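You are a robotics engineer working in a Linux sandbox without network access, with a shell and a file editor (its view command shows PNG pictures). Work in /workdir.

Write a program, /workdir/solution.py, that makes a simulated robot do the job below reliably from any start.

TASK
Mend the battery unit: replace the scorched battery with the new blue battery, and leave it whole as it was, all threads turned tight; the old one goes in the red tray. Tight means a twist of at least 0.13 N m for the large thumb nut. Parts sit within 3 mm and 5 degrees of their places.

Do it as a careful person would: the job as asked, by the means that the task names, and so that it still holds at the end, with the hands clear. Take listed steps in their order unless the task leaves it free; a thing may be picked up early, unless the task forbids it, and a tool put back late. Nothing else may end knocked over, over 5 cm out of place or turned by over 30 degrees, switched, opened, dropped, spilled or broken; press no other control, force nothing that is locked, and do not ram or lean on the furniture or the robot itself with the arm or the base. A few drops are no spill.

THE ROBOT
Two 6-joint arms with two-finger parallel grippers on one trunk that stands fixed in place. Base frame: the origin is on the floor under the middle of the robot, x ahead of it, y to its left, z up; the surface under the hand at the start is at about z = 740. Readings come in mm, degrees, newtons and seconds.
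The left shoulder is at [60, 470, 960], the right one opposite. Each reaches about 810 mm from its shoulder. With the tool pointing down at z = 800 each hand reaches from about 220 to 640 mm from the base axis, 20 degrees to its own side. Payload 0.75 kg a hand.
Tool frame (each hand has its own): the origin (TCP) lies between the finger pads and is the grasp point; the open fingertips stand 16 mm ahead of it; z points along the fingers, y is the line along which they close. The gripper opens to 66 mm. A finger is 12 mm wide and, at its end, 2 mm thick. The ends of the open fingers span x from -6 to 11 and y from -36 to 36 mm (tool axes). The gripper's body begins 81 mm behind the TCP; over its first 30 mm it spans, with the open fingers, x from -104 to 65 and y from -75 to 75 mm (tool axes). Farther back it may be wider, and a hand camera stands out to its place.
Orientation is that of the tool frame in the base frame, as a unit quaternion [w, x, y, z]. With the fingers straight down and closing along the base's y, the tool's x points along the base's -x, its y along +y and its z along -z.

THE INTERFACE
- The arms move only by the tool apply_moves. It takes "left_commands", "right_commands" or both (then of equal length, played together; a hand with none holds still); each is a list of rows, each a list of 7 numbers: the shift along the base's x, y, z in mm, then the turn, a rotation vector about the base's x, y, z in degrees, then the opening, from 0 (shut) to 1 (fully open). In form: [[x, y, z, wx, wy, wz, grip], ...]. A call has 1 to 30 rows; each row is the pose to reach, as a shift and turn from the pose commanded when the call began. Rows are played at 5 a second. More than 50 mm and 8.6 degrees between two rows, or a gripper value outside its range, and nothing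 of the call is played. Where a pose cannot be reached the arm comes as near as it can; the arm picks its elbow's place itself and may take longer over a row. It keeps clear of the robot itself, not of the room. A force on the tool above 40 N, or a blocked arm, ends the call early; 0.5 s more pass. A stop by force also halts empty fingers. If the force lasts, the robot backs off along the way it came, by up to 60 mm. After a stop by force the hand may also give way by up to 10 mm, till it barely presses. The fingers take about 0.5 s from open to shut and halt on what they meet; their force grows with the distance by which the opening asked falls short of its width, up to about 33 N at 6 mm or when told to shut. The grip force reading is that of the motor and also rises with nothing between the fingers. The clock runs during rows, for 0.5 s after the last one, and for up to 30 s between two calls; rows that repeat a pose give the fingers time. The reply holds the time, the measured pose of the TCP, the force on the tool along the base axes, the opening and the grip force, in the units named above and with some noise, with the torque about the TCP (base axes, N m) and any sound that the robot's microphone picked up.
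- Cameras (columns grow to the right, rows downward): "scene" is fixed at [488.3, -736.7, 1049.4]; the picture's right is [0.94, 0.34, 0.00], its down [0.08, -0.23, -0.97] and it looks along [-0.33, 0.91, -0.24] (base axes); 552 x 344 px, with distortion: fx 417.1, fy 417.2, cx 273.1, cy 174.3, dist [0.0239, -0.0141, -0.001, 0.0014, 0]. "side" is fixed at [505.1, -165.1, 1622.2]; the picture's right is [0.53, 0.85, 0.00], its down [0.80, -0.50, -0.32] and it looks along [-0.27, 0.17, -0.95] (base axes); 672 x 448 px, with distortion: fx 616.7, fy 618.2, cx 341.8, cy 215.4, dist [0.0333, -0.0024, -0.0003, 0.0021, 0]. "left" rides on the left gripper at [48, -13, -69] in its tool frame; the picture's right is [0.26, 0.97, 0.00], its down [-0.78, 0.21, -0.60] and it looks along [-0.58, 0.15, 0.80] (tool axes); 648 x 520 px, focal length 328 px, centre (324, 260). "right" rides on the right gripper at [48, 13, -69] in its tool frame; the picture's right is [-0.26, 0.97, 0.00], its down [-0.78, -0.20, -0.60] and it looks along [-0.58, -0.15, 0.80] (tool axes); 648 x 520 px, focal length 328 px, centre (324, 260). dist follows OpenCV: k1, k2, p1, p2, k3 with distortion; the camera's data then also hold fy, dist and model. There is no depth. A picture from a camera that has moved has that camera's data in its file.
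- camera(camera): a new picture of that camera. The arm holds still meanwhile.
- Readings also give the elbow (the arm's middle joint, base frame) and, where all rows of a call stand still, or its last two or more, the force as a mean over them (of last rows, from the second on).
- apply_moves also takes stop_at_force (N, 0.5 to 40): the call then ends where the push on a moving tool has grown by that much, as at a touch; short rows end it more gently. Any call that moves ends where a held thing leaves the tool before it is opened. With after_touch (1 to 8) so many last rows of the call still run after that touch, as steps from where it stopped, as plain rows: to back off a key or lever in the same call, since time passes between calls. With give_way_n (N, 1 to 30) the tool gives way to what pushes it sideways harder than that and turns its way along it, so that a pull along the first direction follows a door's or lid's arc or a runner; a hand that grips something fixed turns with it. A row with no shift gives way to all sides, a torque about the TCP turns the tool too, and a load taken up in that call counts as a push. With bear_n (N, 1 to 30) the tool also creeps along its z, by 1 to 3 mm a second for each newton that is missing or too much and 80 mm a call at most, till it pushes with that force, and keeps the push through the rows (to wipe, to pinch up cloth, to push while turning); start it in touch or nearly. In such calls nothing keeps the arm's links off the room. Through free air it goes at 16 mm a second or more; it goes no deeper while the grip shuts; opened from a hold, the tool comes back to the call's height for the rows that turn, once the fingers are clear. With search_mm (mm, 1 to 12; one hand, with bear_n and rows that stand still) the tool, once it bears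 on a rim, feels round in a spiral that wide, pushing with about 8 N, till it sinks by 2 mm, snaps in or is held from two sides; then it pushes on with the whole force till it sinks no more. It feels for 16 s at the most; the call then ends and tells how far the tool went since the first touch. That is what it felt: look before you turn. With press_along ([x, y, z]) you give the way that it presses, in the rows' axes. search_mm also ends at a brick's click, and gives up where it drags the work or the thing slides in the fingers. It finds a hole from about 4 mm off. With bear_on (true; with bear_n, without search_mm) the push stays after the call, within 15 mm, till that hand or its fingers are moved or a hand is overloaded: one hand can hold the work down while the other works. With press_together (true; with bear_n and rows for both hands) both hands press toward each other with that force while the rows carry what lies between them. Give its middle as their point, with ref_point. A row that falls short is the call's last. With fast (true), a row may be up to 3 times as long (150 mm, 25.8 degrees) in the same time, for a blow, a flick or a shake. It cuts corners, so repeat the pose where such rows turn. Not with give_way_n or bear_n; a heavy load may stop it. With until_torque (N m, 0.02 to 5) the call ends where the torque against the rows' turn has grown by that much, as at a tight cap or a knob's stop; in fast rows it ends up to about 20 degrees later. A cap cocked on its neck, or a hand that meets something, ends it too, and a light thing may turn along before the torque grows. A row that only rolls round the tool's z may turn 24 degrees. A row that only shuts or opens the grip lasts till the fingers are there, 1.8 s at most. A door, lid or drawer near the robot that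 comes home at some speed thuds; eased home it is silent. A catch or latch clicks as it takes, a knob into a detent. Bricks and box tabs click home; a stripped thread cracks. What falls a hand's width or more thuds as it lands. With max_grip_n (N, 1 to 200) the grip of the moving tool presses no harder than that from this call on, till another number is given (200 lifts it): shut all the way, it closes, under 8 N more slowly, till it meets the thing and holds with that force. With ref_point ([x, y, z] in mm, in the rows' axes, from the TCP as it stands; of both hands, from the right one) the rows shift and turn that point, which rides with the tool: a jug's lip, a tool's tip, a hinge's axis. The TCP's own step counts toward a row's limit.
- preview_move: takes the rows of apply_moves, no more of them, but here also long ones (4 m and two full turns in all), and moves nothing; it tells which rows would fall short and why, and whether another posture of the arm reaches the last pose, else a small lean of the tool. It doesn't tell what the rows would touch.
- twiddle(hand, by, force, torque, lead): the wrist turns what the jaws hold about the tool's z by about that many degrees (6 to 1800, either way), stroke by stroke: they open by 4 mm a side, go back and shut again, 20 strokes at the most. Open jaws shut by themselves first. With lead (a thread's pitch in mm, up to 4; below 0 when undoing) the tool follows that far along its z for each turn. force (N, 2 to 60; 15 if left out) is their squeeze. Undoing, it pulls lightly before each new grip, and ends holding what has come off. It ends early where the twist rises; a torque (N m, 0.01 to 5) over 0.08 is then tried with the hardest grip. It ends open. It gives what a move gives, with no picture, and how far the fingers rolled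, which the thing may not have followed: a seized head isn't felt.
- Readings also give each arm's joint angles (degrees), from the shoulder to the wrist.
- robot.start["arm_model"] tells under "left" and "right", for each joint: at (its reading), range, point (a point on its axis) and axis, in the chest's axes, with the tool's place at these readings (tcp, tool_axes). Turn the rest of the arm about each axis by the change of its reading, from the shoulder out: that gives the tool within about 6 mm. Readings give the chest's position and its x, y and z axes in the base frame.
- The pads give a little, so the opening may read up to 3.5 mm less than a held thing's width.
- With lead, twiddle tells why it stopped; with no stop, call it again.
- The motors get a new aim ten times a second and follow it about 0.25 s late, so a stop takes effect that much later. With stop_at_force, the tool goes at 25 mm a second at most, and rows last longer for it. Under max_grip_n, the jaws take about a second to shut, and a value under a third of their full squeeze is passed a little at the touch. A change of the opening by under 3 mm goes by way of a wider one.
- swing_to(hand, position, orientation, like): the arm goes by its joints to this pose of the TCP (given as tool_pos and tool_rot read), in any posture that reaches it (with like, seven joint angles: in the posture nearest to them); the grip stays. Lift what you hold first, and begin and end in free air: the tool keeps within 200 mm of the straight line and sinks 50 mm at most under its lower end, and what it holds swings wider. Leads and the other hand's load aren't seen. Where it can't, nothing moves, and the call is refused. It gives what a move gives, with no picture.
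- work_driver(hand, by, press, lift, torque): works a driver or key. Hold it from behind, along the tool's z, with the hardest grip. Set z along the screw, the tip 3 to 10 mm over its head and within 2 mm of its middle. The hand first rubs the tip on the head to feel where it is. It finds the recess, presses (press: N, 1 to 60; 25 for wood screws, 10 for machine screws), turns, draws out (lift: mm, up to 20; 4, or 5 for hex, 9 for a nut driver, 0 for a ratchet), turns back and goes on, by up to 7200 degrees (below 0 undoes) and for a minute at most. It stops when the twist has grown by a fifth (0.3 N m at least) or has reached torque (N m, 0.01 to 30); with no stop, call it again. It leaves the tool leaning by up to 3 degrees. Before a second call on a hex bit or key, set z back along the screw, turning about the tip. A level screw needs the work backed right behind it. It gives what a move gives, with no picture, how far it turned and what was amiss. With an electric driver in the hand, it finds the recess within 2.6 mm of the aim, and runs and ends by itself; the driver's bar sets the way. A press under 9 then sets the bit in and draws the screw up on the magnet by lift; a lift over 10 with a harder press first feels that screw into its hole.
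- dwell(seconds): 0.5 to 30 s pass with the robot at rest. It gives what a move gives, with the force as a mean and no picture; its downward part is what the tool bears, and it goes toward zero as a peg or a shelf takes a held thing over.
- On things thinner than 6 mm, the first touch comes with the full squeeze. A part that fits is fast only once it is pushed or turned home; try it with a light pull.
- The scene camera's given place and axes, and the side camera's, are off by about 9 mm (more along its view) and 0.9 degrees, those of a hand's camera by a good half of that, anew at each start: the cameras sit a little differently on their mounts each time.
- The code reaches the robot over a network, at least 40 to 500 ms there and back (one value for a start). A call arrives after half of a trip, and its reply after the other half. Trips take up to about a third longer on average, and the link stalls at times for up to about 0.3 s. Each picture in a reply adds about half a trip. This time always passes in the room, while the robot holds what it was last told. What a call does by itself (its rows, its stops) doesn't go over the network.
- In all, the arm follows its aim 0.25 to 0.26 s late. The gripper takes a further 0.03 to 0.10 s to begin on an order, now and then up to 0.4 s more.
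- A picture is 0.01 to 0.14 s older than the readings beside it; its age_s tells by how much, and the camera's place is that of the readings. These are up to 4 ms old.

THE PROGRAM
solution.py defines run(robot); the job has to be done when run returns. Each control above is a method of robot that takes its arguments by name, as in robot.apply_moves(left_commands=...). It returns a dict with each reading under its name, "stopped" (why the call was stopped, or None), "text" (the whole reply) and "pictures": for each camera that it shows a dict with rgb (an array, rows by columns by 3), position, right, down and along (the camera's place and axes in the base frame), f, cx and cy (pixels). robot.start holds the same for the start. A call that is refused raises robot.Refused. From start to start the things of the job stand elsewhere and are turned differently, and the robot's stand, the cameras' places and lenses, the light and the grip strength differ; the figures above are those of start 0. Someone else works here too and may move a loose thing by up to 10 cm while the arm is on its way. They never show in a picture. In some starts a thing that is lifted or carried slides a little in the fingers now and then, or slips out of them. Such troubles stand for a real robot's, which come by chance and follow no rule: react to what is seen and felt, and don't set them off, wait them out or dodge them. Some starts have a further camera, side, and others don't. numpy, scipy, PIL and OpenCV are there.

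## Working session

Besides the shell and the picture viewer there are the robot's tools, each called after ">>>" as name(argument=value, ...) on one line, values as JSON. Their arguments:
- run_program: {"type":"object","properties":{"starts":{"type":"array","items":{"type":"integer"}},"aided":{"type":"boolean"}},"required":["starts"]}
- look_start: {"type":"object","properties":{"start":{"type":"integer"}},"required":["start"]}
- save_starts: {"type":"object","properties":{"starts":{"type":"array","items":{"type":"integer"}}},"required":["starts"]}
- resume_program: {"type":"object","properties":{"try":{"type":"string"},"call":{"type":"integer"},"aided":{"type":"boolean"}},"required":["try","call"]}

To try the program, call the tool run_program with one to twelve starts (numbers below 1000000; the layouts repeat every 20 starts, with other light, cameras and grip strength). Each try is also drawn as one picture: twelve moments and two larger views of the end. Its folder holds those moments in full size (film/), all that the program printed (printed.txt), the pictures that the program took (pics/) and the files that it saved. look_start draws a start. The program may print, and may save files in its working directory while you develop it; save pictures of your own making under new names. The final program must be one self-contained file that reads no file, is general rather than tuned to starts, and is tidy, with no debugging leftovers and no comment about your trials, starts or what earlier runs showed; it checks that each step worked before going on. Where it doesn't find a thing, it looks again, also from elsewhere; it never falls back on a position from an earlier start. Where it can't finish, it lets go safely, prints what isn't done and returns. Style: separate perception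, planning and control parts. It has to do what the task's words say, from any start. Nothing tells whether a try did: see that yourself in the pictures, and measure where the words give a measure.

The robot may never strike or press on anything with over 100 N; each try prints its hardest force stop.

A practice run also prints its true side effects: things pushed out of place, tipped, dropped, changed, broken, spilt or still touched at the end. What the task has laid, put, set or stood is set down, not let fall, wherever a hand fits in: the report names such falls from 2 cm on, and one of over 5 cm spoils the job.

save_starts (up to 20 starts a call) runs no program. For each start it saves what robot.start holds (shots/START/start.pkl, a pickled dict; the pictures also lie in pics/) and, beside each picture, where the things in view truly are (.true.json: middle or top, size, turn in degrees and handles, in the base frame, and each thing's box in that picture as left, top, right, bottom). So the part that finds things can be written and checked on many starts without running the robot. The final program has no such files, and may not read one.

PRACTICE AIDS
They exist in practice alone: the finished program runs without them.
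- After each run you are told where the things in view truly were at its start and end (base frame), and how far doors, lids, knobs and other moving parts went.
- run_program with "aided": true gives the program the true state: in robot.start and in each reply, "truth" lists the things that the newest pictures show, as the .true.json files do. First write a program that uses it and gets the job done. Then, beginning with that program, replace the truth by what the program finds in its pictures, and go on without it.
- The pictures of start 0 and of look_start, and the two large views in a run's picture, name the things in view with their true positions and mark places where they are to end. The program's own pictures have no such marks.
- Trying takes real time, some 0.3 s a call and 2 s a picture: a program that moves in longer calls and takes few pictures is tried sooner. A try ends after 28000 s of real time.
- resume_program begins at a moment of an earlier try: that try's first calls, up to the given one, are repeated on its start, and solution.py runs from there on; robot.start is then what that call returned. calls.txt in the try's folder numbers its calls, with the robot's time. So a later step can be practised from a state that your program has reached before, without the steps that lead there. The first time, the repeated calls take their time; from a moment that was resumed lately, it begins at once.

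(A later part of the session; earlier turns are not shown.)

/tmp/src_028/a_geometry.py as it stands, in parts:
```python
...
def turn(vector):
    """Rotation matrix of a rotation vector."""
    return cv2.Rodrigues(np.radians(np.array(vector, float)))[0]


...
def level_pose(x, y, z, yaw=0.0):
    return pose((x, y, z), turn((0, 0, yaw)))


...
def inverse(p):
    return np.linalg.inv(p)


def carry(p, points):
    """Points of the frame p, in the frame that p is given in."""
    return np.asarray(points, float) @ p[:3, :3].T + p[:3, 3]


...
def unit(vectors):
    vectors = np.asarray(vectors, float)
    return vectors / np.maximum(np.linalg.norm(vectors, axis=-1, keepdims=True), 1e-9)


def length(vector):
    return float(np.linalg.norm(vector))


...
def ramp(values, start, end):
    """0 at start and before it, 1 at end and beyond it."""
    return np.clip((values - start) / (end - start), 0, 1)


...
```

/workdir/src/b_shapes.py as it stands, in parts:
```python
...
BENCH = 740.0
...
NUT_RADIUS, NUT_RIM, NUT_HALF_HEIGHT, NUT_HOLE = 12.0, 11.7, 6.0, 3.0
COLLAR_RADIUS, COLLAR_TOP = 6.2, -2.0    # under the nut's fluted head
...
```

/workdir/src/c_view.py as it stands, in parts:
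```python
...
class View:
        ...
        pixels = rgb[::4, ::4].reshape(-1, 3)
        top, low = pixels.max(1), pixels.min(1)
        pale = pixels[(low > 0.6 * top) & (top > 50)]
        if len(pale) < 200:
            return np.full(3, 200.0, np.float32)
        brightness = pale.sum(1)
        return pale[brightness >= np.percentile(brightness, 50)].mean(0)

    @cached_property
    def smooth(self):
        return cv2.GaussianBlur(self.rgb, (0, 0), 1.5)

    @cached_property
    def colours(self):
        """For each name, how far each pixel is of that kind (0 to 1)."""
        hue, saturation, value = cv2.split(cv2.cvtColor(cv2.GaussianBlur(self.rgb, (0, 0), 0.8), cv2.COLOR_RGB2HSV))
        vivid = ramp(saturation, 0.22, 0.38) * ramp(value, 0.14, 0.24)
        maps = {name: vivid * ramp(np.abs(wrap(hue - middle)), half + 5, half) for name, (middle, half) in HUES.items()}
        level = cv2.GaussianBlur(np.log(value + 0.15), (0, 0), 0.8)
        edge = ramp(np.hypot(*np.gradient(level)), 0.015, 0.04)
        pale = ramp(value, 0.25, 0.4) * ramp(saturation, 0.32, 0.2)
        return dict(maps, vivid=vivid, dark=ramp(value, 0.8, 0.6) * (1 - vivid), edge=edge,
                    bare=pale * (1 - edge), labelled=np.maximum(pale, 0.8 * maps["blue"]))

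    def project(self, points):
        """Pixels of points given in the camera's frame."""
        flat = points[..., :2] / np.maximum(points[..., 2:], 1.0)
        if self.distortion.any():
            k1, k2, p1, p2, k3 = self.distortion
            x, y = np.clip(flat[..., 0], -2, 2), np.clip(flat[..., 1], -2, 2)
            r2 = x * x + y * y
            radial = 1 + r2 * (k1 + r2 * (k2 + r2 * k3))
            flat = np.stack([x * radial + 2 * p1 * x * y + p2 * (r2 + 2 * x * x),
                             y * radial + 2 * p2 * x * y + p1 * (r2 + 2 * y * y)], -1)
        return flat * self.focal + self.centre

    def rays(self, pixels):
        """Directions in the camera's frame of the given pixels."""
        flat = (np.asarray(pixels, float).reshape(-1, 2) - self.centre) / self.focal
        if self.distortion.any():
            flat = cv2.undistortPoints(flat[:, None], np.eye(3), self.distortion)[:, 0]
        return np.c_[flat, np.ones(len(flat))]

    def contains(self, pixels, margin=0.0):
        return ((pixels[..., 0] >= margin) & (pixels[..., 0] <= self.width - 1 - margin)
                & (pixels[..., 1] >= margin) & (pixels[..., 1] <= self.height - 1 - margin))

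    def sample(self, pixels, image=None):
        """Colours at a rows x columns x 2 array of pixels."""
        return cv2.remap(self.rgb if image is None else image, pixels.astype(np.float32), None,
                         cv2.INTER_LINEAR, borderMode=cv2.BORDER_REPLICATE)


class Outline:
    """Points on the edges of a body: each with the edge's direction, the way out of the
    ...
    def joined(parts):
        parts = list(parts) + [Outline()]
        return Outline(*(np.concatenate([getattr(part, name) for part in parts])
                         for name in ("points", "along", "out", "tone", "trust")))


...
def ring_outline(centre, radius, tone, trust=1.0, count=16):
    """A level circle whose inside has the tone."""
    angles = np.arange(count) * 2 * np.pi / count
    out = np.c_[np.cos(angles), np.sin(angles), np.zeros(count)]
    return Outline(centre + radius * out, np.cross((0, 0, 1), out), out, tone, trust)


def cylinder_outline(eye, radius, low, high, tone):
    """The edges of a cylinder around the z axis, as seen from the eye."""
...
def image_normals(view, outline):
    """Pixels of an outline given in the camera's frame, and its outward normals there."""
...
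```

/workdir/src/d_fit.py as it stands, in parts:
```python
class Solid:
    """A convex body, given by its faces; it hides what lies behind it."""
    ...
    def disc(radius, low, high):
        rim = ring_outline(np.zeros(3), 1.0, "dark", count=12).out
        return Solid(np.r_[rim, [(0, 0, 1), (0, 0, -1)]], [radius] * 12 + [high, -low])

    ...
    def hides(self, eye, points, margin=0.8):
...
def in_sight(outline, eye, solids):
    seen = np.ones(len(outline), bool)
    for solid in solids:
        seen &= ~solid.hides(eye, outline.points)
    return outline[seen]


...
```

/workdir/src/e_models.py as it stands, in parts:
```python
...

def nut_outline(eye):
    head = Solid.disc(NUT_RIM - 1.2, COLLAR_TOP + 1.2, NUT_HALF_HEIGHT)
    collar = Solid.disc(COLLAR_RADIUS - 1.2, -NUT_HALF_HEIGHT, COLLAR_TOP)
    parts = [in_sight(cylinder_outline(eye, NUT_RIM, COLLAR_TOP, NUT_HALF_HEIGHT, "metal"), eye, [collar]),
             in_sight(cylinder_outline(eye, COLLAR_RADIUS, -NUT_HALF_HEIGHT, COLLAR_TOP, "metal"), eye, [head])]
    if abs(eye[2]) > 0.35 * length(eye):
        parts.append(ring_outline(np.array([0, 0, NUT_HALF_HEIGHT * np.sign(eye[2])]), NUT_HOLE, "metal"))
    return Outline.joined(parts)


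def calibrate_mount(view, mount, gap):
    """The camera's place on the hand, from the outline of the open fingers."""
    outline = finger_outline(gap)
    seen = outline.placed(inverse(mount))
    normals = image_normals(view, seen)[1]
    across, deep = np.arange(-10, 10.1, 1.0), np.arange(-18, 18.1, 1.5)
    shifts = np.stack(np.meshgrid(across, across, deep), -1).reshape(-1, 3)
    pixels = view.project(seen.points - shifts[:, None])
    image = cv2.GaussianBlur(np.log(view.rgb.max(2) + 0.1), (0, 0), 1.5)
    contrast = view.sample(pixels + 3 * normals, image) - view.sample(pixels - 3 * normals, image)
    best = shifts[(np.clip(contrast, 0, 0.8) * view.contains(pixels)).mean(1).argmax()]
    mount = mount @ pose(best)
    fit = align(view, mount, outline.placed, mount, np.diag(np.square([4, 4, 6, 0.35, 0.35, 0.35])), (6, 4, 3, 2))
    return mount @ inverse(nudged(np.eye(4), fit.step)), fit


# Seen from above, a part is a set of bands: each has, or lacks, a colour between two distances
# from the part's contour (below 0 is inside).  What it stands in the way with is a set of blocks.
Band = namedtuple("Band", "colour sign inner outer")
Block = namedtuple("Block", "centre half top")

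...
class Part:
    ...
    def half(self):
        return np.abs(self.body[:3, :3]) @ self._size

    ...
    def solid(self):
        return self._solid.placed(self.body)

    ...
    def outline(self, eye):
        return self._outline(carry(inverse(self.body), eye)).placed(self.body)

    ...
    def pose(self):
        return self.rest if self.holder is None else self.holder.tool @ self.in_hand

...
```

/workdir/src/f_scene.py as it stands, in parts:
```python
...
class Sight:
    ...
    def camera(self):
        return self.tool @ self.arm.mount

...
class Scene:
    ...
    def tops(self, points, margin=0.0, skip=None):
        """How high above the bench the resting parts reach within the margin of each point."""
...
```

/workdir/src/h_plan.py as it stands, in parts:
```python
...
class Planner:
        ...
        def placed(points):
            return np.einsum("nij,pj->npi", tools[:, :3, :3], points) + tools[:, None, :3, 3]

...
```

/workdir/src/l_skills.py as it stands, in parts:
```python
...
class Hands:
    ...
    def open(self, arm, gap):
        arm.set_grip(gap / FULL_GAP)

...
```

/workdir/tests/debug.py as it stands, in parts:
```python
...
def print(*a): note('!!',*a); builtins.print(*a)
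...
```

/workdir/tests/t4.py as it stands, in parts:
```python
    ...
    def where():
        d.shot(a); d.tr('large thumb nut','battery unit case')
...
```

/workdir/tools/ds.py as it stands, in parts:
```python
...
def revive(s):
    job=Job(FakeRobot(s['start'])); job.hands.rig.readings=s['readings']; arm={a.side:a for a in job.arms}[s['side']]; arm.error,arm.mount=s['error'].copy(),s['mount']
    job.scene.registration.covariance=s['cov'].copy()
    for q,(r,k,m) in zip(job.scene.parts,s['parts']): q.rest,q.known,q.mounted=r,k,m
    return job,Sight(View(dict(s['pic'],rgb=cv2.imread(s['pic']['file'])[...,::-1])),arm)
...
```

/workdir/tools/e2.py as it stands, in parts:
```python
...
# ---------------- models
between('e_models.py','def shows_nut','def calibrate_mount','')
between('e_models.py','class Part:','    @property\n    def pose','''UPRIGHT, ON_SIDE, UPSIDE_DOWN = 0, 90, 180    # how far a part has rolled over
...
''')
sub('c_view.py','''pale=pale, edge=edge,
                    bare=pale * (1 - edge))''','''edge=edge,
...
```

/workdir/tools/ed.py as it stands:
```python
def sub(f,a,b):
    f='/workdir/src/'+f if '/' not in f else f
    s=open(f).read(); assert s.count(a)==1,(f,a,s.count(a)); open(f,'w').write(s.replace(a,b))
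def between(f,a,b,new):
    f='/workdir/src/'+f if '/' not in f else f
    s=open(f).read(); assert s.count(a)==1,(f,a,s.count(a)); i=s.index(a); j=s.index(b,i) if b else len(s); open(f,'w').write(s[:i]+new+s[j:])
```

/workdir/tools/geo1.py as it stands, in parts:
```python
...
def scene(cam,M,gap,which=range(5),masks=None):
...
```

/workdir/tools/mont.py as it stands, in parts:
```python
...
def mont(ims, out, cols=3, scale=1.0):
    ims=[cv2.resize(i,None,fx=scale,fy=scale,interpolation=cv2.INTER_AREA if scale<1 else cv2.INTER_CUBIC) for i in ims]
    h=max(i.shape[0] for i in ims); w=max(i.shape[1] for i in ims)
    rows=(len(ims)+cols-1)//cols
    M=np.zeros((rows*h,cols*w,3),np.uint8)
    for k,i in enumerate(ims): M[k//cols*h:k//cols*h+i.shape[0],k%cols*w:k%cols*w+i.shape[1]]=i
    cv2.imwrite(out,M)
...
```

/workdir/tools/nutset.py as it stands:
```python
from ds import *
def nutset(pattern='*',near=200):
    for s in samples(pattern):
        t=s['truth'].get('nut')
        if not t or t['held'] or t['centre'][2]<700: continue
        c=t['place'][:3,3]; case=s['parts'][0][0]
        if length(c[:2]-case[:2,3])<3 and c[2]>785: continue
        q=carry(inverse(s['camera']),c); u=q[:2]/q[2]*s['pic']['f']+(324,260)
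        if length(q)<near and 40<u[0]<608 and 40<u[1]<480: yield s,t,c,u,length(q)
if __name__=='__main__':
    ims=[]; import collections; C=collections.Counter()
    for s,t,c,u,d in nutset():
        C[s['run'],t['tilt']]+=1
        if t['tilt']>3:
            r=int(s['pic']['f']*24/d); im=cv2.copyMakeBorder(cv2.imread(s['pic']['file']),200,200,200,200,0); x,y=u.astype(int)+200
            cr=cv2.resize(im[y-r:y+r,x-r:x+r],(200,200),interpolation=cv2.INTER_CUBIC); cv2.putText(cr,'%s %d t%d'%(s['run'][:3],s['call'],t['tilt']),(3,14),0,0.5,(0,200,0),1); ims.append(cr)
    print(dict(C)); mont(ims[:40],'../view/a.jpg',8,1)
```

View /workdir/view/a.jpg

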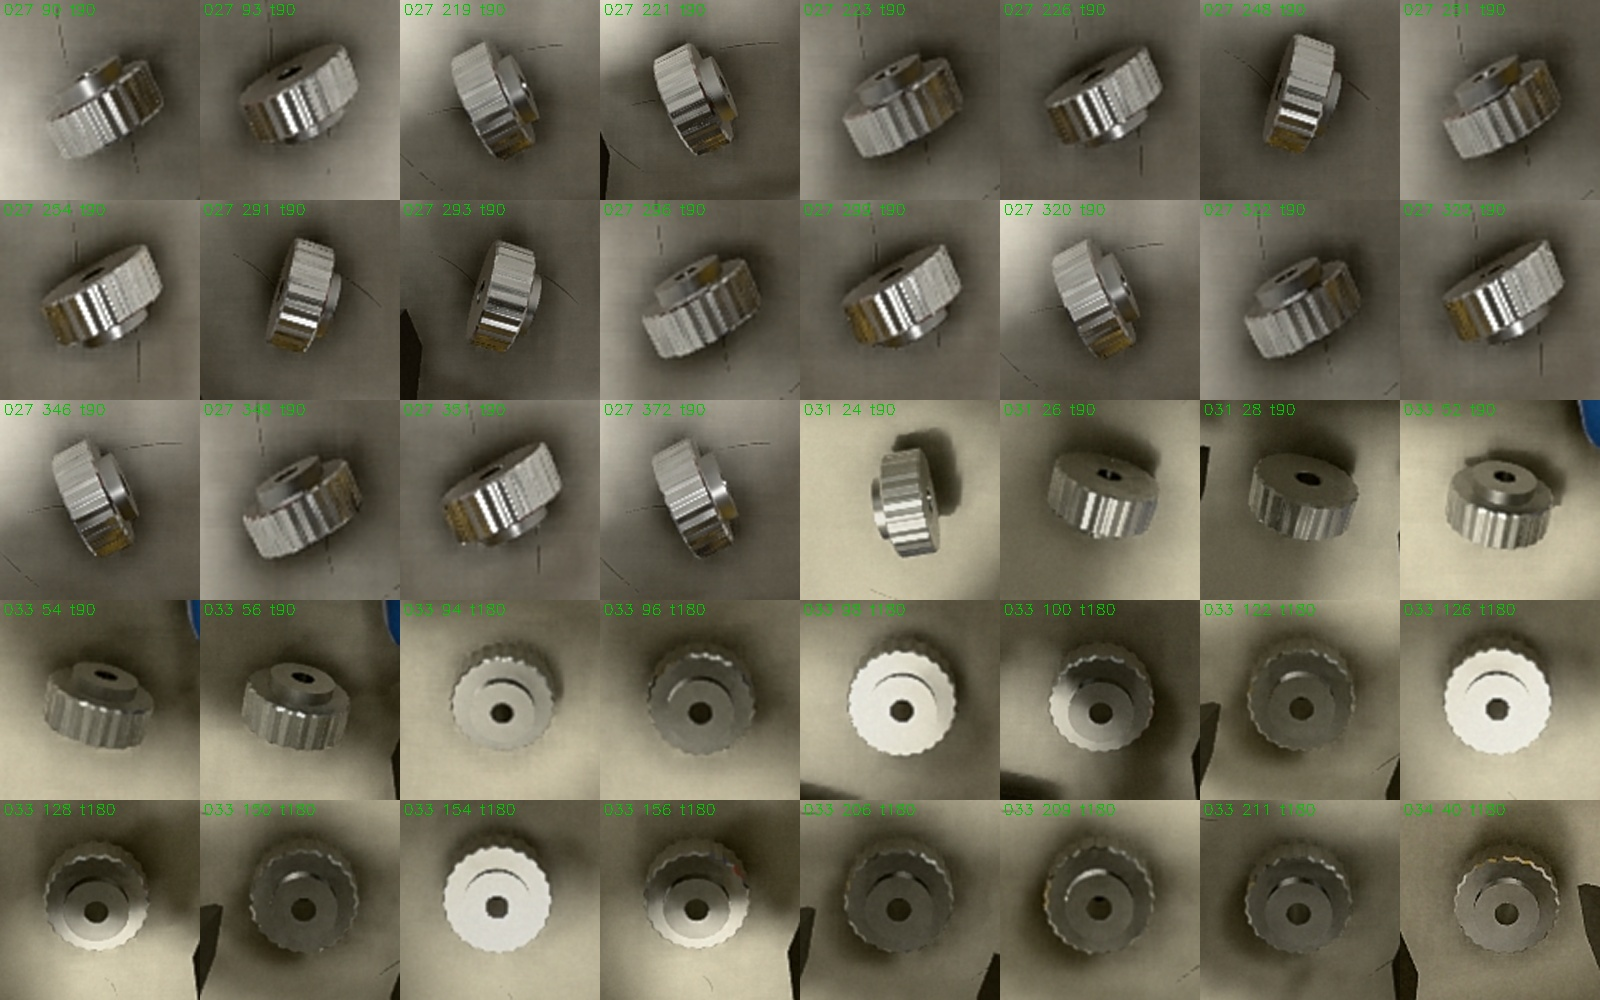

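```bash
cd /workdir/tools; cat > nt.py <<'E'
from nutset import *
import time
PAR=dict(e0=4.0,floor=0.006,pl=3.0,sig=1.0)
def grain(view):
    level=cv2.GaussianBlur(np.log(view.rgb.mean(2)+0.15),(0,0),0.8)
    gy,gx=np.gradient(level)
    xx,xy,yy=(cv2.GaussianBlur(p,(0,0),PAR['sig']) for p in (gx*gx,gx*gy,gy*gy))
    faint=max(PAR['e0']*np.median(xx+yy),PAR['floor']**2); tr=xx+yy
    return np.dstack([(xx-yy)/(tr+faint),2*xy/(tr+faint),tr/(tr+PAR['pl']*faint),level]).astype(np.float32)
def looks(eye):
    head = Solid.disc(NUT_RIM - 1.2, COLLAR_TOP + 1.2, NUT_HALF_HEIGHT)
    collar = Solid.disc(COLLAR_RADIUS - 1.2, -NUT_HALF_HEIGHT, COLLAR_TOP)
    way=unit(eye); top=np.array([0,0,NUT_HALF_HEIGHT*np.sign(eye[2])])
    edges=[in_sight(cylinder_outline(eye, NUT_RIM, COLLAR_TOP, NUT_HALF_HEIGHT, "metal"), eye, [collar]),
           in_sight(cylinder_outline(eye, COLLAR_RADIUS, -NUT_HALF_HEIGHT, COLLAR_TOP, "metal"), eye, [head])]
    open_=abs(way[2])>0.3
    if open_: edges.append(ring_outline(top,3.0 if eye[2]>0 else 2.55,"metal",count=16))
    rim=Outline.joined(ring_outline(np.array([0,0,z]),NUT_RIM,"metal",count=36) for z in (-0.3,2,4.3))
    rim=rim[rim.out@way>0.2]; flutes=Outline(rim.points,(0,0,1),rim.along,"metal",4.7*rim.out@way)
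    rings=[(4.8,6),(6.4,6),(8.0,6),(9.6,6)] if eye[2]>0 else [(4.4,-6),(8.0,-2),(9.6,-2)]
    plain=Outline.joined(ring_outline(np.array([0,0,z]),r,"metal",2.5*abs(way[2]),count=int(4*r)) for r,z in rings)
    if eye[2]<0: plain=plain[(plain.points[:,2]<-5)|~Solid.disc(COLLAR_RADIUS,-NUT_HALF_HEIGHT,COLLAR_TOP).hides(eye,plain.points,1.0)]
    hole=Outline.joined([ring_outline(top,1.3,"metal",-1/8,8),ring_outline(top,4.4,"metal",1/8,8)] if open_ else [])
    return Outline.joined(edges),flutes,plain[plain.trust>0.75],hole
def scores(sight,G,p,reach,solids):
    cam=sight.camera; eye=cam[:3,3]; v=sight.view; tc=inverse(cam)
    groups=[in_sight(o.placed(p),eye,solids).placed(tc) for o in looks(carry(inverse(p),eye))]
    mid=v.project(carry(tc,p[:3,3])); sc=v.focal[0]/carry(tc,p[:3,3])[2]; k=int(19*sc); r=int(reach*sc)
    x0,y0=np.rint(mid).astype(int); crop=v.sample(np.stack(np.meshgrid(np.arange(-k-r,k+r+1)+x0,np.arange(-k-r,k+r+1)+y0),-1),G)
    def corr(ch,px,w):
        K=np.zeros((2*k+1,2*k+1),np.float32); c=np.clip(np.rint(px-mid).astype(int)+k,0,2*k); np.add.at(K,(c[:,1],c[:,0]),w)
        return cv2.matchTemplate(np.ascontiguousarray(crop[...,ch]),K,cv2.TM_CCORR)
    out=[]
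    for o in groups[:2]:
        px,n=image_normals(v,o); out.append(corr(0,px,o.trust*(n[:,0]**2-n[:,1]**2))+corr(1,px,o.trust*2*n[:,0]*n[:,1]))
    e,f,pl,h=groups
    E=out[0]/max(len(e),1); F=out[1]/max(f.trust.sum(),1); P=1-corr(2,v.project(pl.points),pl.trust)/max(pl.trust.sum(),1)
    H=corr(3,v.project(h.points),h.trust) if len(h)==16 else np.full(E.shape,np.nan)
    return E,F,P,H,f.trust.sum(),pl.trust.sum(),len(e),(x0-r,y0-r)
def total(E,F,P,H,wf,wp,n,o):
    return E+(wf*F+wp*(P-0.4))/max(wf+wp,1)*0.7+0.25*np.where(np.isnan(H),0.5,np.clip(H/0.2,-1,1))
ATT=[(0,0),(180,0)]+[(90,y) for y in range(0,360,15)]
def best(sight,G,c,ground,reach,solids):
    res={}
    for l,y in ATT:
        p=sight.level(pose(c),ground+(11.5 if l==90 else 6))@level_pose(0,0,0,y)@pose(rotation=turn((0,l,0)))
        S=scores(sight,G,p,reach,solids); T=total(*S); i,j=np.unravel_index(T.argmax(),T.shape)
        if l not in res or T[i,j]>res[l][0]: res[l]=(T[i,j],[a[i,j] for a in S[:4]],np.array(S[7])+(j,i),y,p)
    return res
if __name__=='__main__':
    rows=[]; t0=time.time(); import collections; C=collections.Counter()
    for s,t,c,u,d in nutset():
        C[s['run'],t['tilt']]+=1
        if C[s['run'],t['tilt']]>(5 if t['tilt']==0 and s['run'][:3]!='038' else 30): continue
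        job,sight=revive(s); G=grain(sight.view); solids=sight.fingers+[q.solid.placed(q.pose) for q in job.scene.parts if q.known and q.pose[2,3]+q.half[2]>c[2]+3 and q is not job.scene.case]
        R=best(sight,G,c,c[2]-(11.5 if t['tilt']==90 else 6),14,solids); w=max(R,key=lambda l:R[l][0]); other=max(R[l][0] for l in R if l!=t['tilt'])
        rows.append((t['tilt'],R[t['tilt']][0],other,*R[t['tilt']][1],length(R[t['tilt']][2]-u)*d/328))
        if R[t['tilt']][0]-other<0.12 or R[t['tilt']][0]<0.8: print(s['run'],s['call'],t['tilt'],round(d),{l:round(float(R[l][0]),2) for l in R},np.array(R[t['tilt']][1]),'miss %.1f'%rows[-1][-1])
    rows=np.array(rows); print(time.time()-t0,len(rows))
    for l in (0,90,180):
        r=rows[rows[:,0]==l]; print(l,len(r),'\n',np.nanpercentile(np.c_[r[:,1:],r[:,1]-r[:,2]],(0,10,50,100),axis=0))
E
python3 nt.py 2>&1 | tail -60
```

```text
027_start2 179 0 125 {0: 0.8, 180: 0.79, 90: 1.11} [0.57 0.08 0.99  nan] miss 0.1
027_start3 118 0 191 {0: 0.95, 180: 0.92, 90: 1.08} [0.59 0.18 0.82  nan] miss 1.4
028_start12 104 0 152 {0: 1.7, 180: 1.67, 90: 1.57} [0.89 0.98 1.    nan] miss 14.3
028_start12 109 0 149 {0: 0.97, 180: 0.89, 90: 1.02} [0.55 0.24 0.94  nan] miss 13.0
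028_start13 102 0 152 {0: 0.93, 180: 0.81, 90: 1.31} [0.64 0.23 1.    nan] miss 9.0
028_start13 107 0 151 {0: 0.12, 180: 0.12, 90: 0.12} [ 0.  0.  1. nan] miss 22.5
028_start8 131 0 184 {0: 0.99, 180: 0.69, 90: 1.0} [ 0.8  -0.22  0.68   nan] miss 1.3
028_start8 137 0 196 {0: 1.69, 180: 1.07, 90: 1.68} [0.88 0.98 1.    nan] miss 14.9
028_start8 177 0 199 {0: 0.98, 180: 0.97, 90: 1.13} [0.75 0.03 0.63  nan] miss 0.7
033_start10 94 180 167 {0: 0.91, 180: 0.91, 90: 0.62} [ 0.51 -0.09  0.74  1.25] miss 1.0
033_start10 96 180 166 {0: 0.95, 180: 0.89, 90: 0.6} [ 0.5  -0.22  0.73  1.  ] miss 0.4
033_start10 98 180 158 {0: 1.23, 180: 1.11, 90: 0.65} [ 0.66 -0.14  0.81  1.23] miss 0.7
033_start10 100 180 125 {0: 1.05, 180: 0.92, 90: 0.72} [ 0.54 -0.15  0.72  0.93] miss 0.4
033_start10 122 180 138 {0: 1.01, 180: 0.88, 90: 0.59} [ 0.45 -0.16  0.79  0.52] miss 0.9
033_start10 126 180 159 {0: 1.25, 180: 1.11, 90: 0.61} [ 0.68 -0.35  0.81  1.07] miss 1.5
033_start10 128 180 125 {0: 0.87, 180: 0.81, 90: 0.65} [ 0.53 -0.14  0.52  0.81] miss 1.0
033_start10 150 180 139 {0: 0.97, 180: 0.85, 90: 0.61} [ 0.42 -0.17  0.79  0.57] miss 0.9
033_start10 154 180 159 {0: 1.26, 180: 1.1, 90: 0.61} [ 0.67 -0.38  0.83  1.04] miss 1.7
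033_start10 156 180 126 {0: 0.85, 180: 0.82, 90: 0.61} [ 0.53 -0.08  0.52  0.96] miss 0.7
033_start10 206 180 138 {0: 0.97, 180: 0.9, 90: 0.63} [ 0.46 -0.12  0.79  0.59] miss 1.2
033_start10 209 180 159 {0: 0.96, 180: 0.89, 90: 0.61} [ 0.5  -0.04  0.67  0.56] miss 1.0
033_start10 211 180 126 {0: 0.9, 180: 0.84, 90: 0.66} [ 0.42 -0.03  0.74  0.56] miss 1.2
034_start10 40 180 129 {0: 0.93, 180: 0.89, 90: 0.57} [ 0.49 -0.21  0.78  0.57] miss 1.4
034_start10 54 180 158 {0: 1.01, 180: 1.01, 90: 0.65} [ 0.62 -0.07  0.72  1.32] miss 0.8
034_start10 56 180 157 {0: 0.92, 180: 0.87, 90: 0.55} [ 0.47 -0.09  0.7   0.66] miss 0.8
034_start10 71 180 158 {0: 1.01, 180: 1.03, 90: 0.65} [ 0.63 -0.1   0.75  1.26] miss 1.0
034_start10 73 180 160 {0: 0.87, 180: 0.85, 90: 0.55} [ 0.44 -0.02  0.7   0.59] miss 1.3
034_start10 75 180 126 {0: 0.94, 180: 0.86, 90: 0.63} [ 0.46 -0.13  0.75  0.66] miss 1.2
034_start10 78 180 164 {0: 0.88, 180: 0.82, 90: 0.56} [ 0.51 -0.2   0.55  0.81] miss 0.9
034_start10 80 180 165 {0: 1.15, 180: 1.06, 90: 0.56} [ 0.63 -0.31  0.8   1.41] miss 1.0
038_start9 27 180 140 {0: 1.09, 180: 1.0, 90: 0.69} [ 0.58 -0.11  0.8   1.26] miss 0.2
038_start9 30 180 132 {0: 1.11, 180: 1.01, 90: 0.6} [ 0.57 -0.26  0.84  1.52] miss 1.4
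038_start9 33 180 145 {0: 0.9, 180: 0.89, 90: 0.76} [ 0.51 -0.16  0.79  1.45] miss 1.3
038_start9 208 180 168 {0: 0.81, 180: 0.8, 90: 0.92} [ 0.62 -0.19  0.69   nan] miss 0.9
038_start9 210 180 143 {0: 1.19, 180: 1.04, 90: 0.62} [ 0.58 -0.15  0.81  1.01] miss 2.2
038_start9 212 180 109 {0: 1.02, 180: 0.97, 90: 0.78} [ 0.51 -0.08  0.86  0.86] miss 2.2
43.88860058784485 151
0 95 
 [[ 0.12  0.12  0.   -0.8   0.63  0.19  0.07 -0.37]
 [ 0.96  0.73  0.52 -0.25  0.75  0.42  0.52  0.17]
 [ 1.11  0.8   0.65 -0.06  0.87  0.96  1.16  0.32]
 [ 1.7   1.68  0.89  0.98  1.    2.02 22.52  0.48]]
90 26 
 [[0.92 0.47 0.32 0.42 0.43 0.7  0.11 0.33]
 [0.94 0.48 0.34 0.58 0.56 0.73 0.58 0.41]
 [1.04 0.52 0.45 0.68 1.   0.81 1.64 0.5 ]
 [1.18 0.67 0.52 0.81 1.   1.   5.35 0.68]]
180 30 
 [[ 0.8   0.7   0.42 -0.38  0.52  0.52  0.19 -0.15]
 [ 0.82  0.84  0.45 -0.26  0.63  0.57  0.69 -0.13]
 [ 0.9   0.96  0.52 -0.14  0.77  1.    1.04 -0.07]
 [ 1.11  1.26  0.68  0.22  0.86  1.7   2.2   0.21]]
```

```bash
cd /workdir/tools; cp -r ../src /tmp/src_039; python3 - <<'E'
from ed import *
sub('c_view.py','''    def project(self, points):''','''    @cached_property
    def grain(self):
        """For each pixel, the way across the edges there: at twice its angle, which makes both sides of an
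        edge alike, and then toward the brighter side.  Both fade where the picture is plain."""
        down, across = np.gradient(cv2.GaussianBlur(np.log(self.rgb.mean(2) + 0.15), (0, 0), 0.8))
        xx, xy, yy = (cv2.GaussianBlur(a * b, (0, 0), 1.0) for a, b in ((across, across), (across, down), (down, down)))
        energy = xx + yy + max(4 * np.median(xx + yy), 0.006 ** 2)
        return np.dstack([(xx - yy) / energy, 2 * xy / energy, across / energy ** 0.5, down / energy ** 0.5])

    def project(self, points):''')
open('/workdir/src/d_fit.py','a').write('''

def best_overlay(view, outline, middle, reach):
    """Slide an outline, given in the camera's frame around a middle point, over the picture's grain.
    Returns the best score within the reach, and the direction in which the middle lies then."""
    scale, centre = view.focal[0] / max(middle[2], 20.0), view.project(middle)
    if len(outline) < 10:
        return 0.0, middle
    pixels, normals = image_normals(view, outline)
    x, y = normals.T
    wanted = np.where(outline.tone.any(1)[:, None], np.c_[0 * normals, normals], np.c_[x * x - y * y, 2 * x * y, 0 * normals])
    cells = np.rint(pixels - centre).astype(int)
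    size, reach = np.abs(cells).max(), int(reach * scale)
    kernel = np.zeros((2 * size + 1, 2 * size + 1, 4), np.float32)
    np.add.at(kernel, (cells[:, 1] + size, cells[:, 0] + size), wanted * outline.trust[:, None])
    around = np.stack(np.meshgrid(*2 * [np.arange(-size - reach, size + reach + 1)]), -1) + np.rint(centre)
    patch = view.sample(around, view.grain) * view.contains(around)[..., None]
    _, score, _, place = cv2.minMaxLoc(cv2.matchTemplate(patch, kernel, cv2.TM_CCORR))
    return score, view.rays(np.rint(centre) + place - reach)[0]
''')
between('e_models.py','def nut_outline(eye):','def calibrate_mount','''def nut_outline(eye):
    """The face of the nut's head."""
    top = np.array([0, 0, NUT_HALF_HEIGHT])
    return Outline.joined([ring_outline(top, NUT_RIM, "metal", count=48), ring_outline(top, NUT_HOLE, "metal")])


def nut_marks(eye):
    """What tells how the nut lies: its contour, its flutes, its dark hole, and the collar's near edge,
    which counts against it where the plain face should be.  Each kind of mark shares a weight."""
    way, end = unit(eye), np.sign(eye[2])
    head = Solid.disc(NUT_RIM - 1.2, COLLAR_TOP + 1.2, NUT_HALF_HEIGHT)
    collar = Solid.disc(COLLAR_RADIUS - 1.2, -NUT_HALF_HEIGHT, COLLAR_TOP)
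    contour = [in_sight(cylinder_outline(eye, NUT_RIM, COLLAR_TOP, NUT_HALF_HEIGHT, "metal"), eye, [collar])]
    marks = []
    if way[2] > -0.8:
        contour.append(in_sight(cylinder_outline(eye, COLLAR_RADIUS, -NUT_HALF_HEIGHT, COLLAR_TOP, "metal"), eye, [head]))
    if abs(way[2]) < 0.8:
        side = Outline.joined(ring_outline((0, 0, z), NUT_RIM, "metal", count=36) for z in (0, 2, 4))
        side = side[side.out @ way > 0.35]
        marks.append((Outline(side.points, (0, 0, 1), side.along, "metal"), 0.7 * ramp(abs(way[2]), 0.9, 0.3)))
    if abs(way[2]) > 0.3:
        edge = Outline.joined(ring_outline((0, 0, end * z), COLLAR_RADIUS, "metal", count=36) for z in (6, 4.7))
        weight = 0.4 * ramp(abs(way[2]), 0.2, 0.8)
        marks += [(ring_outline((0, 0, end * NUT_HALF_HEIGHT), NUT_HOLE - 0.2, "dark"), weight),
                  (edge[edge.out @ unit(way * (1, 1, 0)) > 0.5], -end * weight)]
    return Outline.joined(mark.placed(np.eye(4), weight / max(len(mark), 1))
                          for mark, weight in [(Outline.joined(contour), 1.0)] + marks)


''')
E
cat > nt.py <<'E'
from nutset import *
import time,collections
def overlay1(sight,p,reach,solids):
    cam=sight.camera; eye=cam[:3,3]; tc=inverse(cam)
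    o=in_sight(nut_marks(carry(inverse(p),eye)).placed(p),eye,solids).placed(tc)
    s,ray=best_overlay(sight.view,o,carry(tc,p[:3,3]),reach)
    return s,sight.level(pose(carry(cam,100*ray)),p[2,3])[:3,3]
ATT=[(0,0),(180,0)]+[(90,y) for y in range(0,360,15)]
def best(sight,c,ground,reach,solids):
    res={}
    for l,y in ATT:
        p=sight.level(pose(c),ground+(11.5 if l==90 else 6))@level_pose(0,0,0,y)@pose(rotation=turn((0,l,0)))
        s,q=overlay1(sight,p,reach,solids)
        if l not in res or s>res[l][0]: res[l]=(s,q,y)
    return res
if __name__=='__main__':
    rows=[]; t0=time.time(); C=collections.Counter(); neg=[]; rng=np.random.default_rng(0)
    for s,t,c,u,d in nutset():
        if any(x['held'] for x in s['truth'].values()) or length(s['tool'][:2,3]-c[:2])>40: continue
        C[s['run'],t['tilt']]+=1
        if C[s['run'],t['tilt']]>(5 if t['tilt']==0 and s['run'][:3]!='038' else 30): continue
        job,sight=revive(s); sc=job.scene; solids=sight.fingers+[q.solid.placed(q.pose) for q in sc.parts if q.known and q.pose[2,3]+q.half[2]>c[2]+3 and q is not sc.case]
        R=best(sight,c,c[2]-(11.5 if t['tilt']==90 else 6),14,solids); other=max(R[l][0] for l in R if l!=t['tilt'])
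        rows.append((t['tilt'],R[t['tilt']][0],other,length(R[t['tilt']][1]-c)))
        if R[t['tilt']][0]-other<0.15 or R[t['tilt']][0]<0.75 or rows[-1][-1]>3.5: print(s['run'],s['call'],t['tilt'],round(d),{l:round(float(R[l][0]),2) for l in R},'miss %.1f'%rows[-1][-1])
        q=c+np.r_[rng.uniform(45,80)*unit(rng.normal(size=2)),0]; gr=BENCH+sc.tops(q,5.0); R=best(sight,np.r_[q[:2],gr+6],gr,14,sight.fingers); neg.append([R[l][0] for l in (0,180,90)])
    rows=np.array(rows); print(time.time()-t0,len(rows)); print('neg',np.percentile(neg,(50,90,100),axis=0))
    for l in (0,90,180):
        r=rows[rows[:,0]==l]; print(l,len(r),'\n',np.nanpercentile(np.c_[r[:,1:],r[:,1]-r[:,2]],(0,10,50,100),axis=0))
E
python3 nt.py 2>&1 | tail -60
```

```text
027_start6 325 90 195 {0: 0.6, 180: 0.89, 90: 0.96} miss 1.9
027_start6 348 90 197 {0: 0.75, 180: 0.73, 90: 0.84} miss 4.1
027_start6 351 90 195 {0: 0.56, 180: 0.81, 90: 0.95} miss 4.0
027_start7 92 0 126 {0: 0.93, 180: 0.78, 90: 0.38} miss 1.0
027_start7 241 0 113 {0: 0.71, 180: 0.65, 90: 0.4} miss 0.7
028_start10 89 0 143 {0: 0.87, 180: 0.89, 90: 0.38} miss 2.4
028_start10 198 0 128 {0: 0.8, 180: 0.77, 90: 0.39} miss 0.8
028_start11 88 0 126 {0: 0.58, 180: 0.73, 90: 0.46} miss 1.5
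028_start11 194 0 148 {0: 0.72, 180: 0.73, 90: 0.42} miss 0.2
028_start11 196 0 115 {0: 0.84, 180: 0.69, 90: 0.48} miss 0.6
028_start12 90 0 127 {0: 0.88, 180: 0.82, 90: 0.47} miss 1.3
028_start12 202 0 145 {0: 0.94, 180: 0.88, 90: 0.45} miss 1.6
028_start12 204 0 113 {0: 0.99, 180: 0.91, 90: 0.45} miss 1.4
028_start13 91 0 127 {0: 0.83, 180: 0.68, 90: 0.38} miss 0.6
028_start8 222 0 152 {0: 0.86, 180: 0.75, 90: 0.47} miss 0.5
028_start8 224 0 118 {0: 0.64, 180: 0.65, 90: 0.52} miss 0.9
028_start9 94 0 128 {0: 0.55, 180: 0.71, 90: 0.34} miss 0.2
028_start9 201 0 146 {0: 0.76, 180: 0.66, 90: 0.32} miss 0.5
028_start9 203 0 112 {0: 0.74, 180: 0.68, 90: 0.46} miss 1.3
031_start10 2 0 161 {0: 0.9, 180: 0.82, 90: 0.37} miss 1.4
031_start10 4 0 128 {0: 0.78, 180: 0.86, 90: 0.38} miss 1.9
031_start10 46 0 153 {0: 0.86, 180: 0.85, 90: 0.38} miss 1.2
031_start10 48 0 124 {0: 0.83, 180: 0.83, 90: 0.45} miss 1.0
032_start10 4 0 128 {0: 0.82, 180: 0.79, 90: 0.41} miss 1.5
033_start10 2 0 161 {0: 0.92, 180: 0.85, 90: 0.35} miss 1.3
033_start10 4 0 128 {0: 0.84, 180: 0.8, 90: 0.41} miss 2.1
033_start10 24 0 166 {0: 0.9, 180: 0.86, 90: 0.42} miss 0.4
034_start10 4 0 127 {0: 0.8, 180: 0.84, 90: 0.4} miss 1.2
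038_start9 3 0 146 {0: 0.66, 180: 0.69, 90: 0.34} miss 1.1
038_start9 77 0 142 {0: 0.68, 180: 0.55, 90: 0.26} miss 0.7
038_start9 79 0 110 {0: 0.71, 180: 0.48, 90: 0.32} miss 0.4
038_start9 99 0 197 {0: 1.22, 180: 1.17, 90: 0.39} miss 0.6
038_start9 112 0 145 {0: 1.18, 180: 1.1, 90: 0.55} miss 0.5
038_start9 114 0 115 {0: 1.08, 180: 0.95, 90: 0.57} miss 0.7
038_start9 142 0 199 {0: 1.25, 180: 1.2, 90: 0.57} miss 1.7
038_start9 253 0 140 {0: 0.68, 180: 0.56, 90: 0.25} miss 0.3
038_start9 255 0 111 {0: 0.45, 180: 0.51, 90: 0.31} miss 0.3
038_start9 270 0 193 {0: 1.16, 180: 1.04, 90: 0.52} miss 1.2
038_start9 272 0 179 {0: 0.91, 180: 0.83, 90: 0.41} miss 1.1
039_start11 3 0 148 {0: 0.75, 180: 0.81, 90: 0.42} miss 1.9
039_start11 5 0 115 {0: 0.83, 180: 0.79, 90: 0.42} miss 1.6
55.617079973220825 131
neg [[0.19 0.17 0.24]
 [0.39 0.41 0.48]
 [0.78 0.79 0.7 ]]
0 77 
 [[ 0.45  0.48  0.16 -0.16]
 [ 0.71  0.65  0.38 -0.02]
 [ 0.93  0.82  1.04  0.14]
 [ 1.29  1.2   2.6   0.43]]
90 26 
 [[0.82 0.52 0.28 0.04]
 [0.84 0.58 0.5  0.07]
 [0.91 0.73 1.49 0.2 ]
 [1.09 0.89 4.26 0.38]]
180 28 
 [[0.91 0.47 0.16 0.21]
 [1.08 0.54 0.44 0.32]
 [1.16 0.67 0.87 0.51]
 [1.49 1.03 2.25 0.85]]
```

```bash
cd /workdir/tools; cat > nv.py <<'E'
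from nt import *
want=[(a.split(':')[0],int(a.split(':')[1])) for a in sys.argv[1:]]; ims=[]
for s,t,c,u,d in nutset():
    if (s['run'],s['call']) not in want: continue
    job,sight=revive(s); R=best(sight,c,c[2]-(11.5 if t['tilt']==90 else 6),14,sight.fingers); r=int(328*20/d); x,y=u.astype(int)
    im=cv2.imread(sight.view_file if hasattr(sight,'view_file') else s['pic']['file']); k=240/(2*r)
    cr=cv2.resize(im[y-r:y+r,x-r:x+r],(240,240),interpolation=cv2.INTER_CUBIC); ims.append(cr.copy())
    G=sight.view.grain[y-r:y+r,x-r:x+r]; ims.append(cv2.resize(np.uint8(np.dstack([np.hypot(G[...,0],G[...,1])]*3)*255),(240,240)))
    for l in (0,180):
        p=pose(R[l][1],turn((0,l,0))); o=nut_marks(carry(inverse(p),sight.camera[:3,3])).placed(inverse(sight.camera)@p); c2=cr.copy()
        for (a,b),w in zip((sight.view.project(o.points)-(x-r,y-r)+.5)*k,o.trust): cv2.circle(c2,(int(a),int(b)),1,(0,255,0) if w>0 else (0,0,255),-1)
        cv2.putText(c2,'%d %.2f'%(l,R[l][0]),(3,14),0,0.5,(0,255,255),1); ims.append(c2)
mont(ims,'../view/a.jpg',8,0.8)
E
python3 nv.py 028_start11:88 028_start9:94 038_start9:255 031_start10:4 038_start9:99 028_start12:204 027_start6:325 038_start9:3
```

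```text
(no output)
```

View /workdir/view/a.jpg

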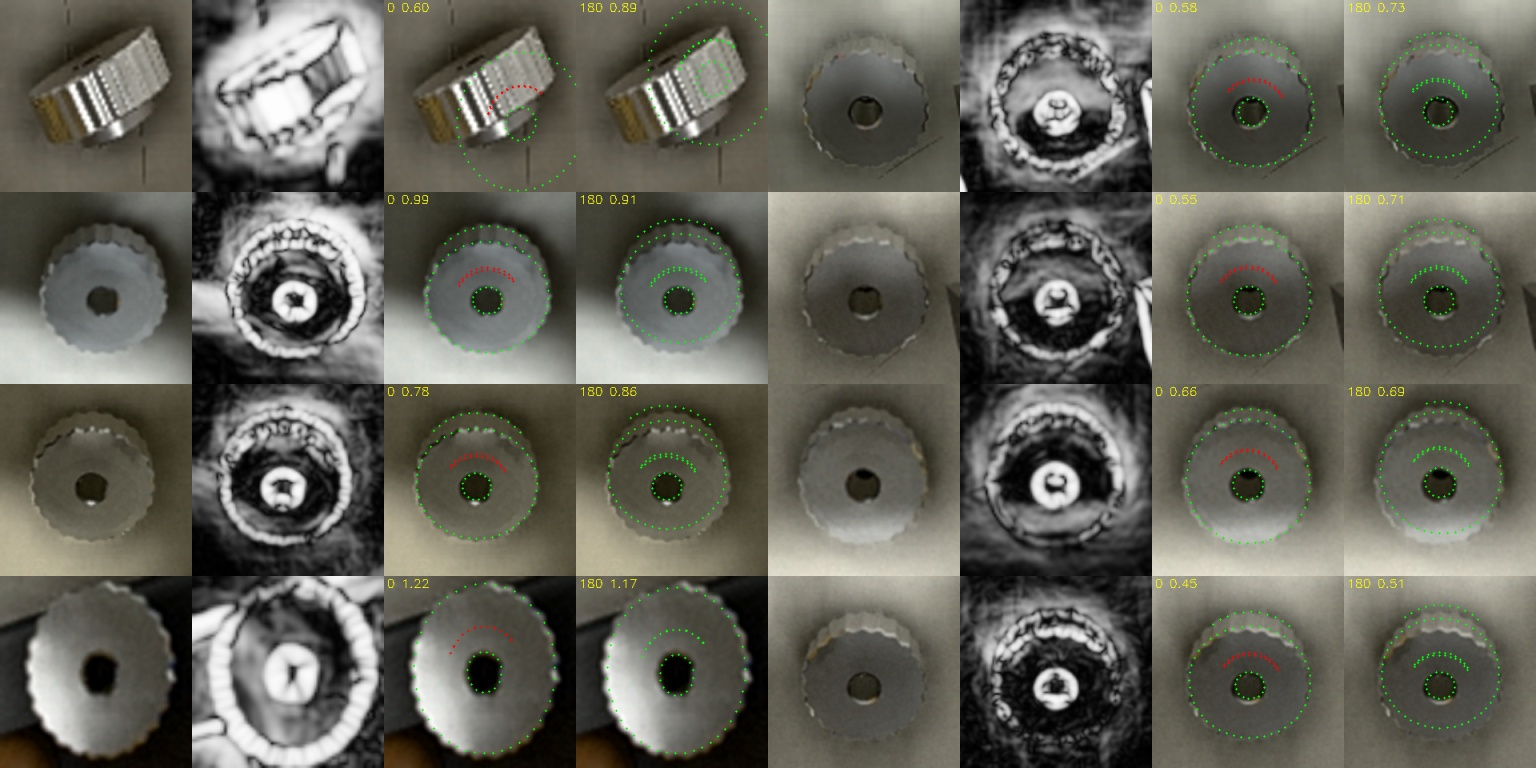

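```bash
cd /workdir/tools; cat > nsweep.py <<'E'
from nt import *
def grain(view,hp,sig,wide,k,floor,pre=0.8):
    L=np.log(view.rgb.mean(2)+0.15); level=cv2.GaussianBlur(L,(0,0),pre)
    if hp: level=level-cv2.GaussianBlur(L,(0,0),hp)
    down,across=np.gradient(level)
    xx,xy,yy=(cv2.GaussianBlur(a*b,(0,0),sig) for a,b in ((across,across),(across,down),(down,down)))
    e=(1-wide)*(xx+yy)+wide*cv2.GaussianBlur(xx+yy,(0,0),3)+max(k*np.median(xx+yy),floor**2)
    return np.dstack([(xx-yy)/e,2*xy/e,across/e**.5,down/e**.5]).astype(np.float32)
D=[]; C=collections.Counter(); rng=np.random.default_rng(0)
for s,t,c,u,d in nutset(near=185):
    if any(x['held'] for x in s['truth'].values()) or length(s['tool'][:2,3]-c[:2])>40 or (s['run'],s['call'])==('038_start9',208): continue
    C[s['run'],t['tilt']]+=1
    if C[s['run'],t['tilt']]>(5 if t['tilt']==0 and s['run'][:3]!='038' else 30): continue
    job,sight=revive(s); sc=job.scene; cam=sight.camera; eye=cam[:3,3]; tc=inverse(cam)
    solids=sight.fingers+[q.solid.placed(q.pose) for q in sc.parts if q.known and q.pose[2,3]+q.half[2]>c[2]+3 and q is not sc.case]
    def T(c,ground,solids):
        out=[]
        for l,y in ATT:
            p=sight.level(pose(c),ground+(11.5 if l==90 else 6))@level_pose(0,0,0,y)@pose(rotation=turn((0,l,0)))
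            out.append((l,in_sight(nut_marks(carry(inverse(p),eye)).placed(p),eye,solids).placed(tc),carry(tc,p[:3,3])))
        return out
    q=c+np.r_[rng.uniform(45,80)*unit(rng.normal(size=2)),0]; gr=BENCH+sc.tops(q,5.0)
    D.append((s['run'],s['call'],t['tilt'],sight.view,T(c,c[2]-(11.5 if t['tilt']==90 else 6),solids),T(np.r_[q[:2],gr+6],gr,sight.fingers)))
print(len(D))
for par in eval(sys.argv[1]):
    rows=[]
    for run,call,tilt,view,pos,neg in D:
        view.__dict__['grain']=grain(view,*par)
        rows.append([tilt]+[max(best_overlay(view,o,m,10)[0] for l,o,m in TT if l==L) for TT in (pos,neg) for L in (0,180,90)]); del view.__dict__['grain']
    r=np.array(rows); U,I,R=(r[r[:,0]==l] for l in (0,180,90)); P=lambda a,q:np.percentile(a,q)
    print(par,'true min/10%% U %.2f %.2f I %.2f R %.2f | I-U: on U max %.2f 90%% %.2f, on I min %.2f 10%% %.2f | R-flat: on flat max %.2f, on R min %.2f | neg'%(U[:,1].min(),P(U[:,1],10),I[:,2].min(),R[:,3].min(),(U[:,2]-U[:,1]).max(),P(U[:,2]-U[:,1],90),(I[:,2]-I[:,1]).min(),P(I[:,2]-I[:,1],10),
      max((U[:,3]-U[:,1]).max(),(I[:,3]-I[:,2]).max()),(R[:,3]-R[:,1:3].max(1)).min()),P(r[:,4:],95).round(2),r[:,4:].max(0),flush=True)
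E
(python3 nsweep.py "[(0,1,0,4,.006),(3,1,0,4,.006),(3,1,.5,4,.006),(2,1,.5,4,.004),(4,1,.5,2,.003)]" > /tmp/a.txt 2>&1 & python3 nsweep.py "[(3,1.4,0,2,.003),(3,1,.8,2,.003),(3,.7,.5,4,.004),(3,1,.5,8,.006),(0,1,.7,8,.008)]" > /tmp/b.txt 2>&1; wait); cat /tmp/a.txt /tmp/b.txt
```

```text
119
(0, 1, 0, 4, 0.006) true min/10% U 0.45 0.71 I 0.91 R 0.84 | I-U: on U max 0.16 90% 0.02, on I min 0.21 10% 0.32 | R-flat: on flat max -0.11, on R min 0.17 | neg 0.47 [0.43 0.6  0.8 ]
(3, 1, 0, 4, 0.006) true min/10% U 0.41 0.59 I 0.83 R 0.73 | I-U: on U max 0.31 90% 0.13, on I min 0.23 10% 0.37 | R-flat: on flat max -0.15, on R min 0.16 | neg 0.45 [0.41 0.58 0.69]
(3, 1, 0.5, 4, 0.006) true min/10% U 0.49 0.70 I 0.91 R 0.75 | I-U: on U max 0.10 90% -0.04, on I min 0.21 10% 0.29 | R-flat: on flat max -0.23, on R min 0.20 | neg 0.46 [0.44 0.57 0.71]
(2, 1, 0.5, 4, 0.004) true min/10% U 0.47 0.66 I 0.88 R 0.73 | I-U: on U max 0.11 90% -0.03, on I min 0.23 10% 0.28 | R-flat: on flat max -0.22, on R min 0.16 | neg 0.45 [0.45 0.54 0.7 ]
(4, 1, 0.5, 2, 0.003) true min/10% U 0.56 0.78 I 0.97 R 0.81 | I-U: on U max 0.12 90% -0.03, on I min 0.24 10% 0.32 | R-flat: on flat max -0.27, on R min 0.22 | neg 0.49 [0.49 0.57 0.72]
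119
(3, 1.4, 0, 2, 0.003) true min/10% U 0.46 0.64 I 0.93 R 0.78 | I-U: on U max 0.51 90% 0.22, on I min 0.37 10% 0.47 | R-flat: on flat max -0.17, on R min 0.15 | neg 0.49 [0.44 0.7  0.78]
(3, 1, 0.8, 2, 0.003) true min/10% U 0.61 0.84 I 1.07 R 0.85 | I-U: on U max 0.11 90% -0.09, on I min 0.17 10% 0.33 | R-flat: on flat max -0.30, on R min 0.18 | neg 0.55 [0.5  0.64 0.82]
(3, 0.7, 0.5, 4, 0.004) true min/10% U 0.51 0.69 I 0.89 R 0.75 | I-U: on U max 0.12 90% -0.03, on I min 0.15 10% 0.25 | R-flat: on flat max -0.23, on R min 0.21 | neg 0.45 [0.44 0.56 0.75]
(3, 1, 0.5, 8, 0.006) true min/10% U 0.43 0.64 I 0.84 R 0.65 | I-U: on U max 0.08 90% -0.05, on I min 0.16 10% 0.26 | R-flat: on flat max -0.21, on R min 0.17 | neg 0.43 [0.41 0.53 0.7 ]
(0, 1, 0.7, 8, 0.008) true min/10% U 0.53 0.83 I 1.01 R 0.76 | I-U: on U max 0.02 90% -0.10, on I min 0.16 10% 0.26 | R-flat: on flat max -0.18, on R min 0.13 | neg 0.52 [0.51 0.67 0.89]
```

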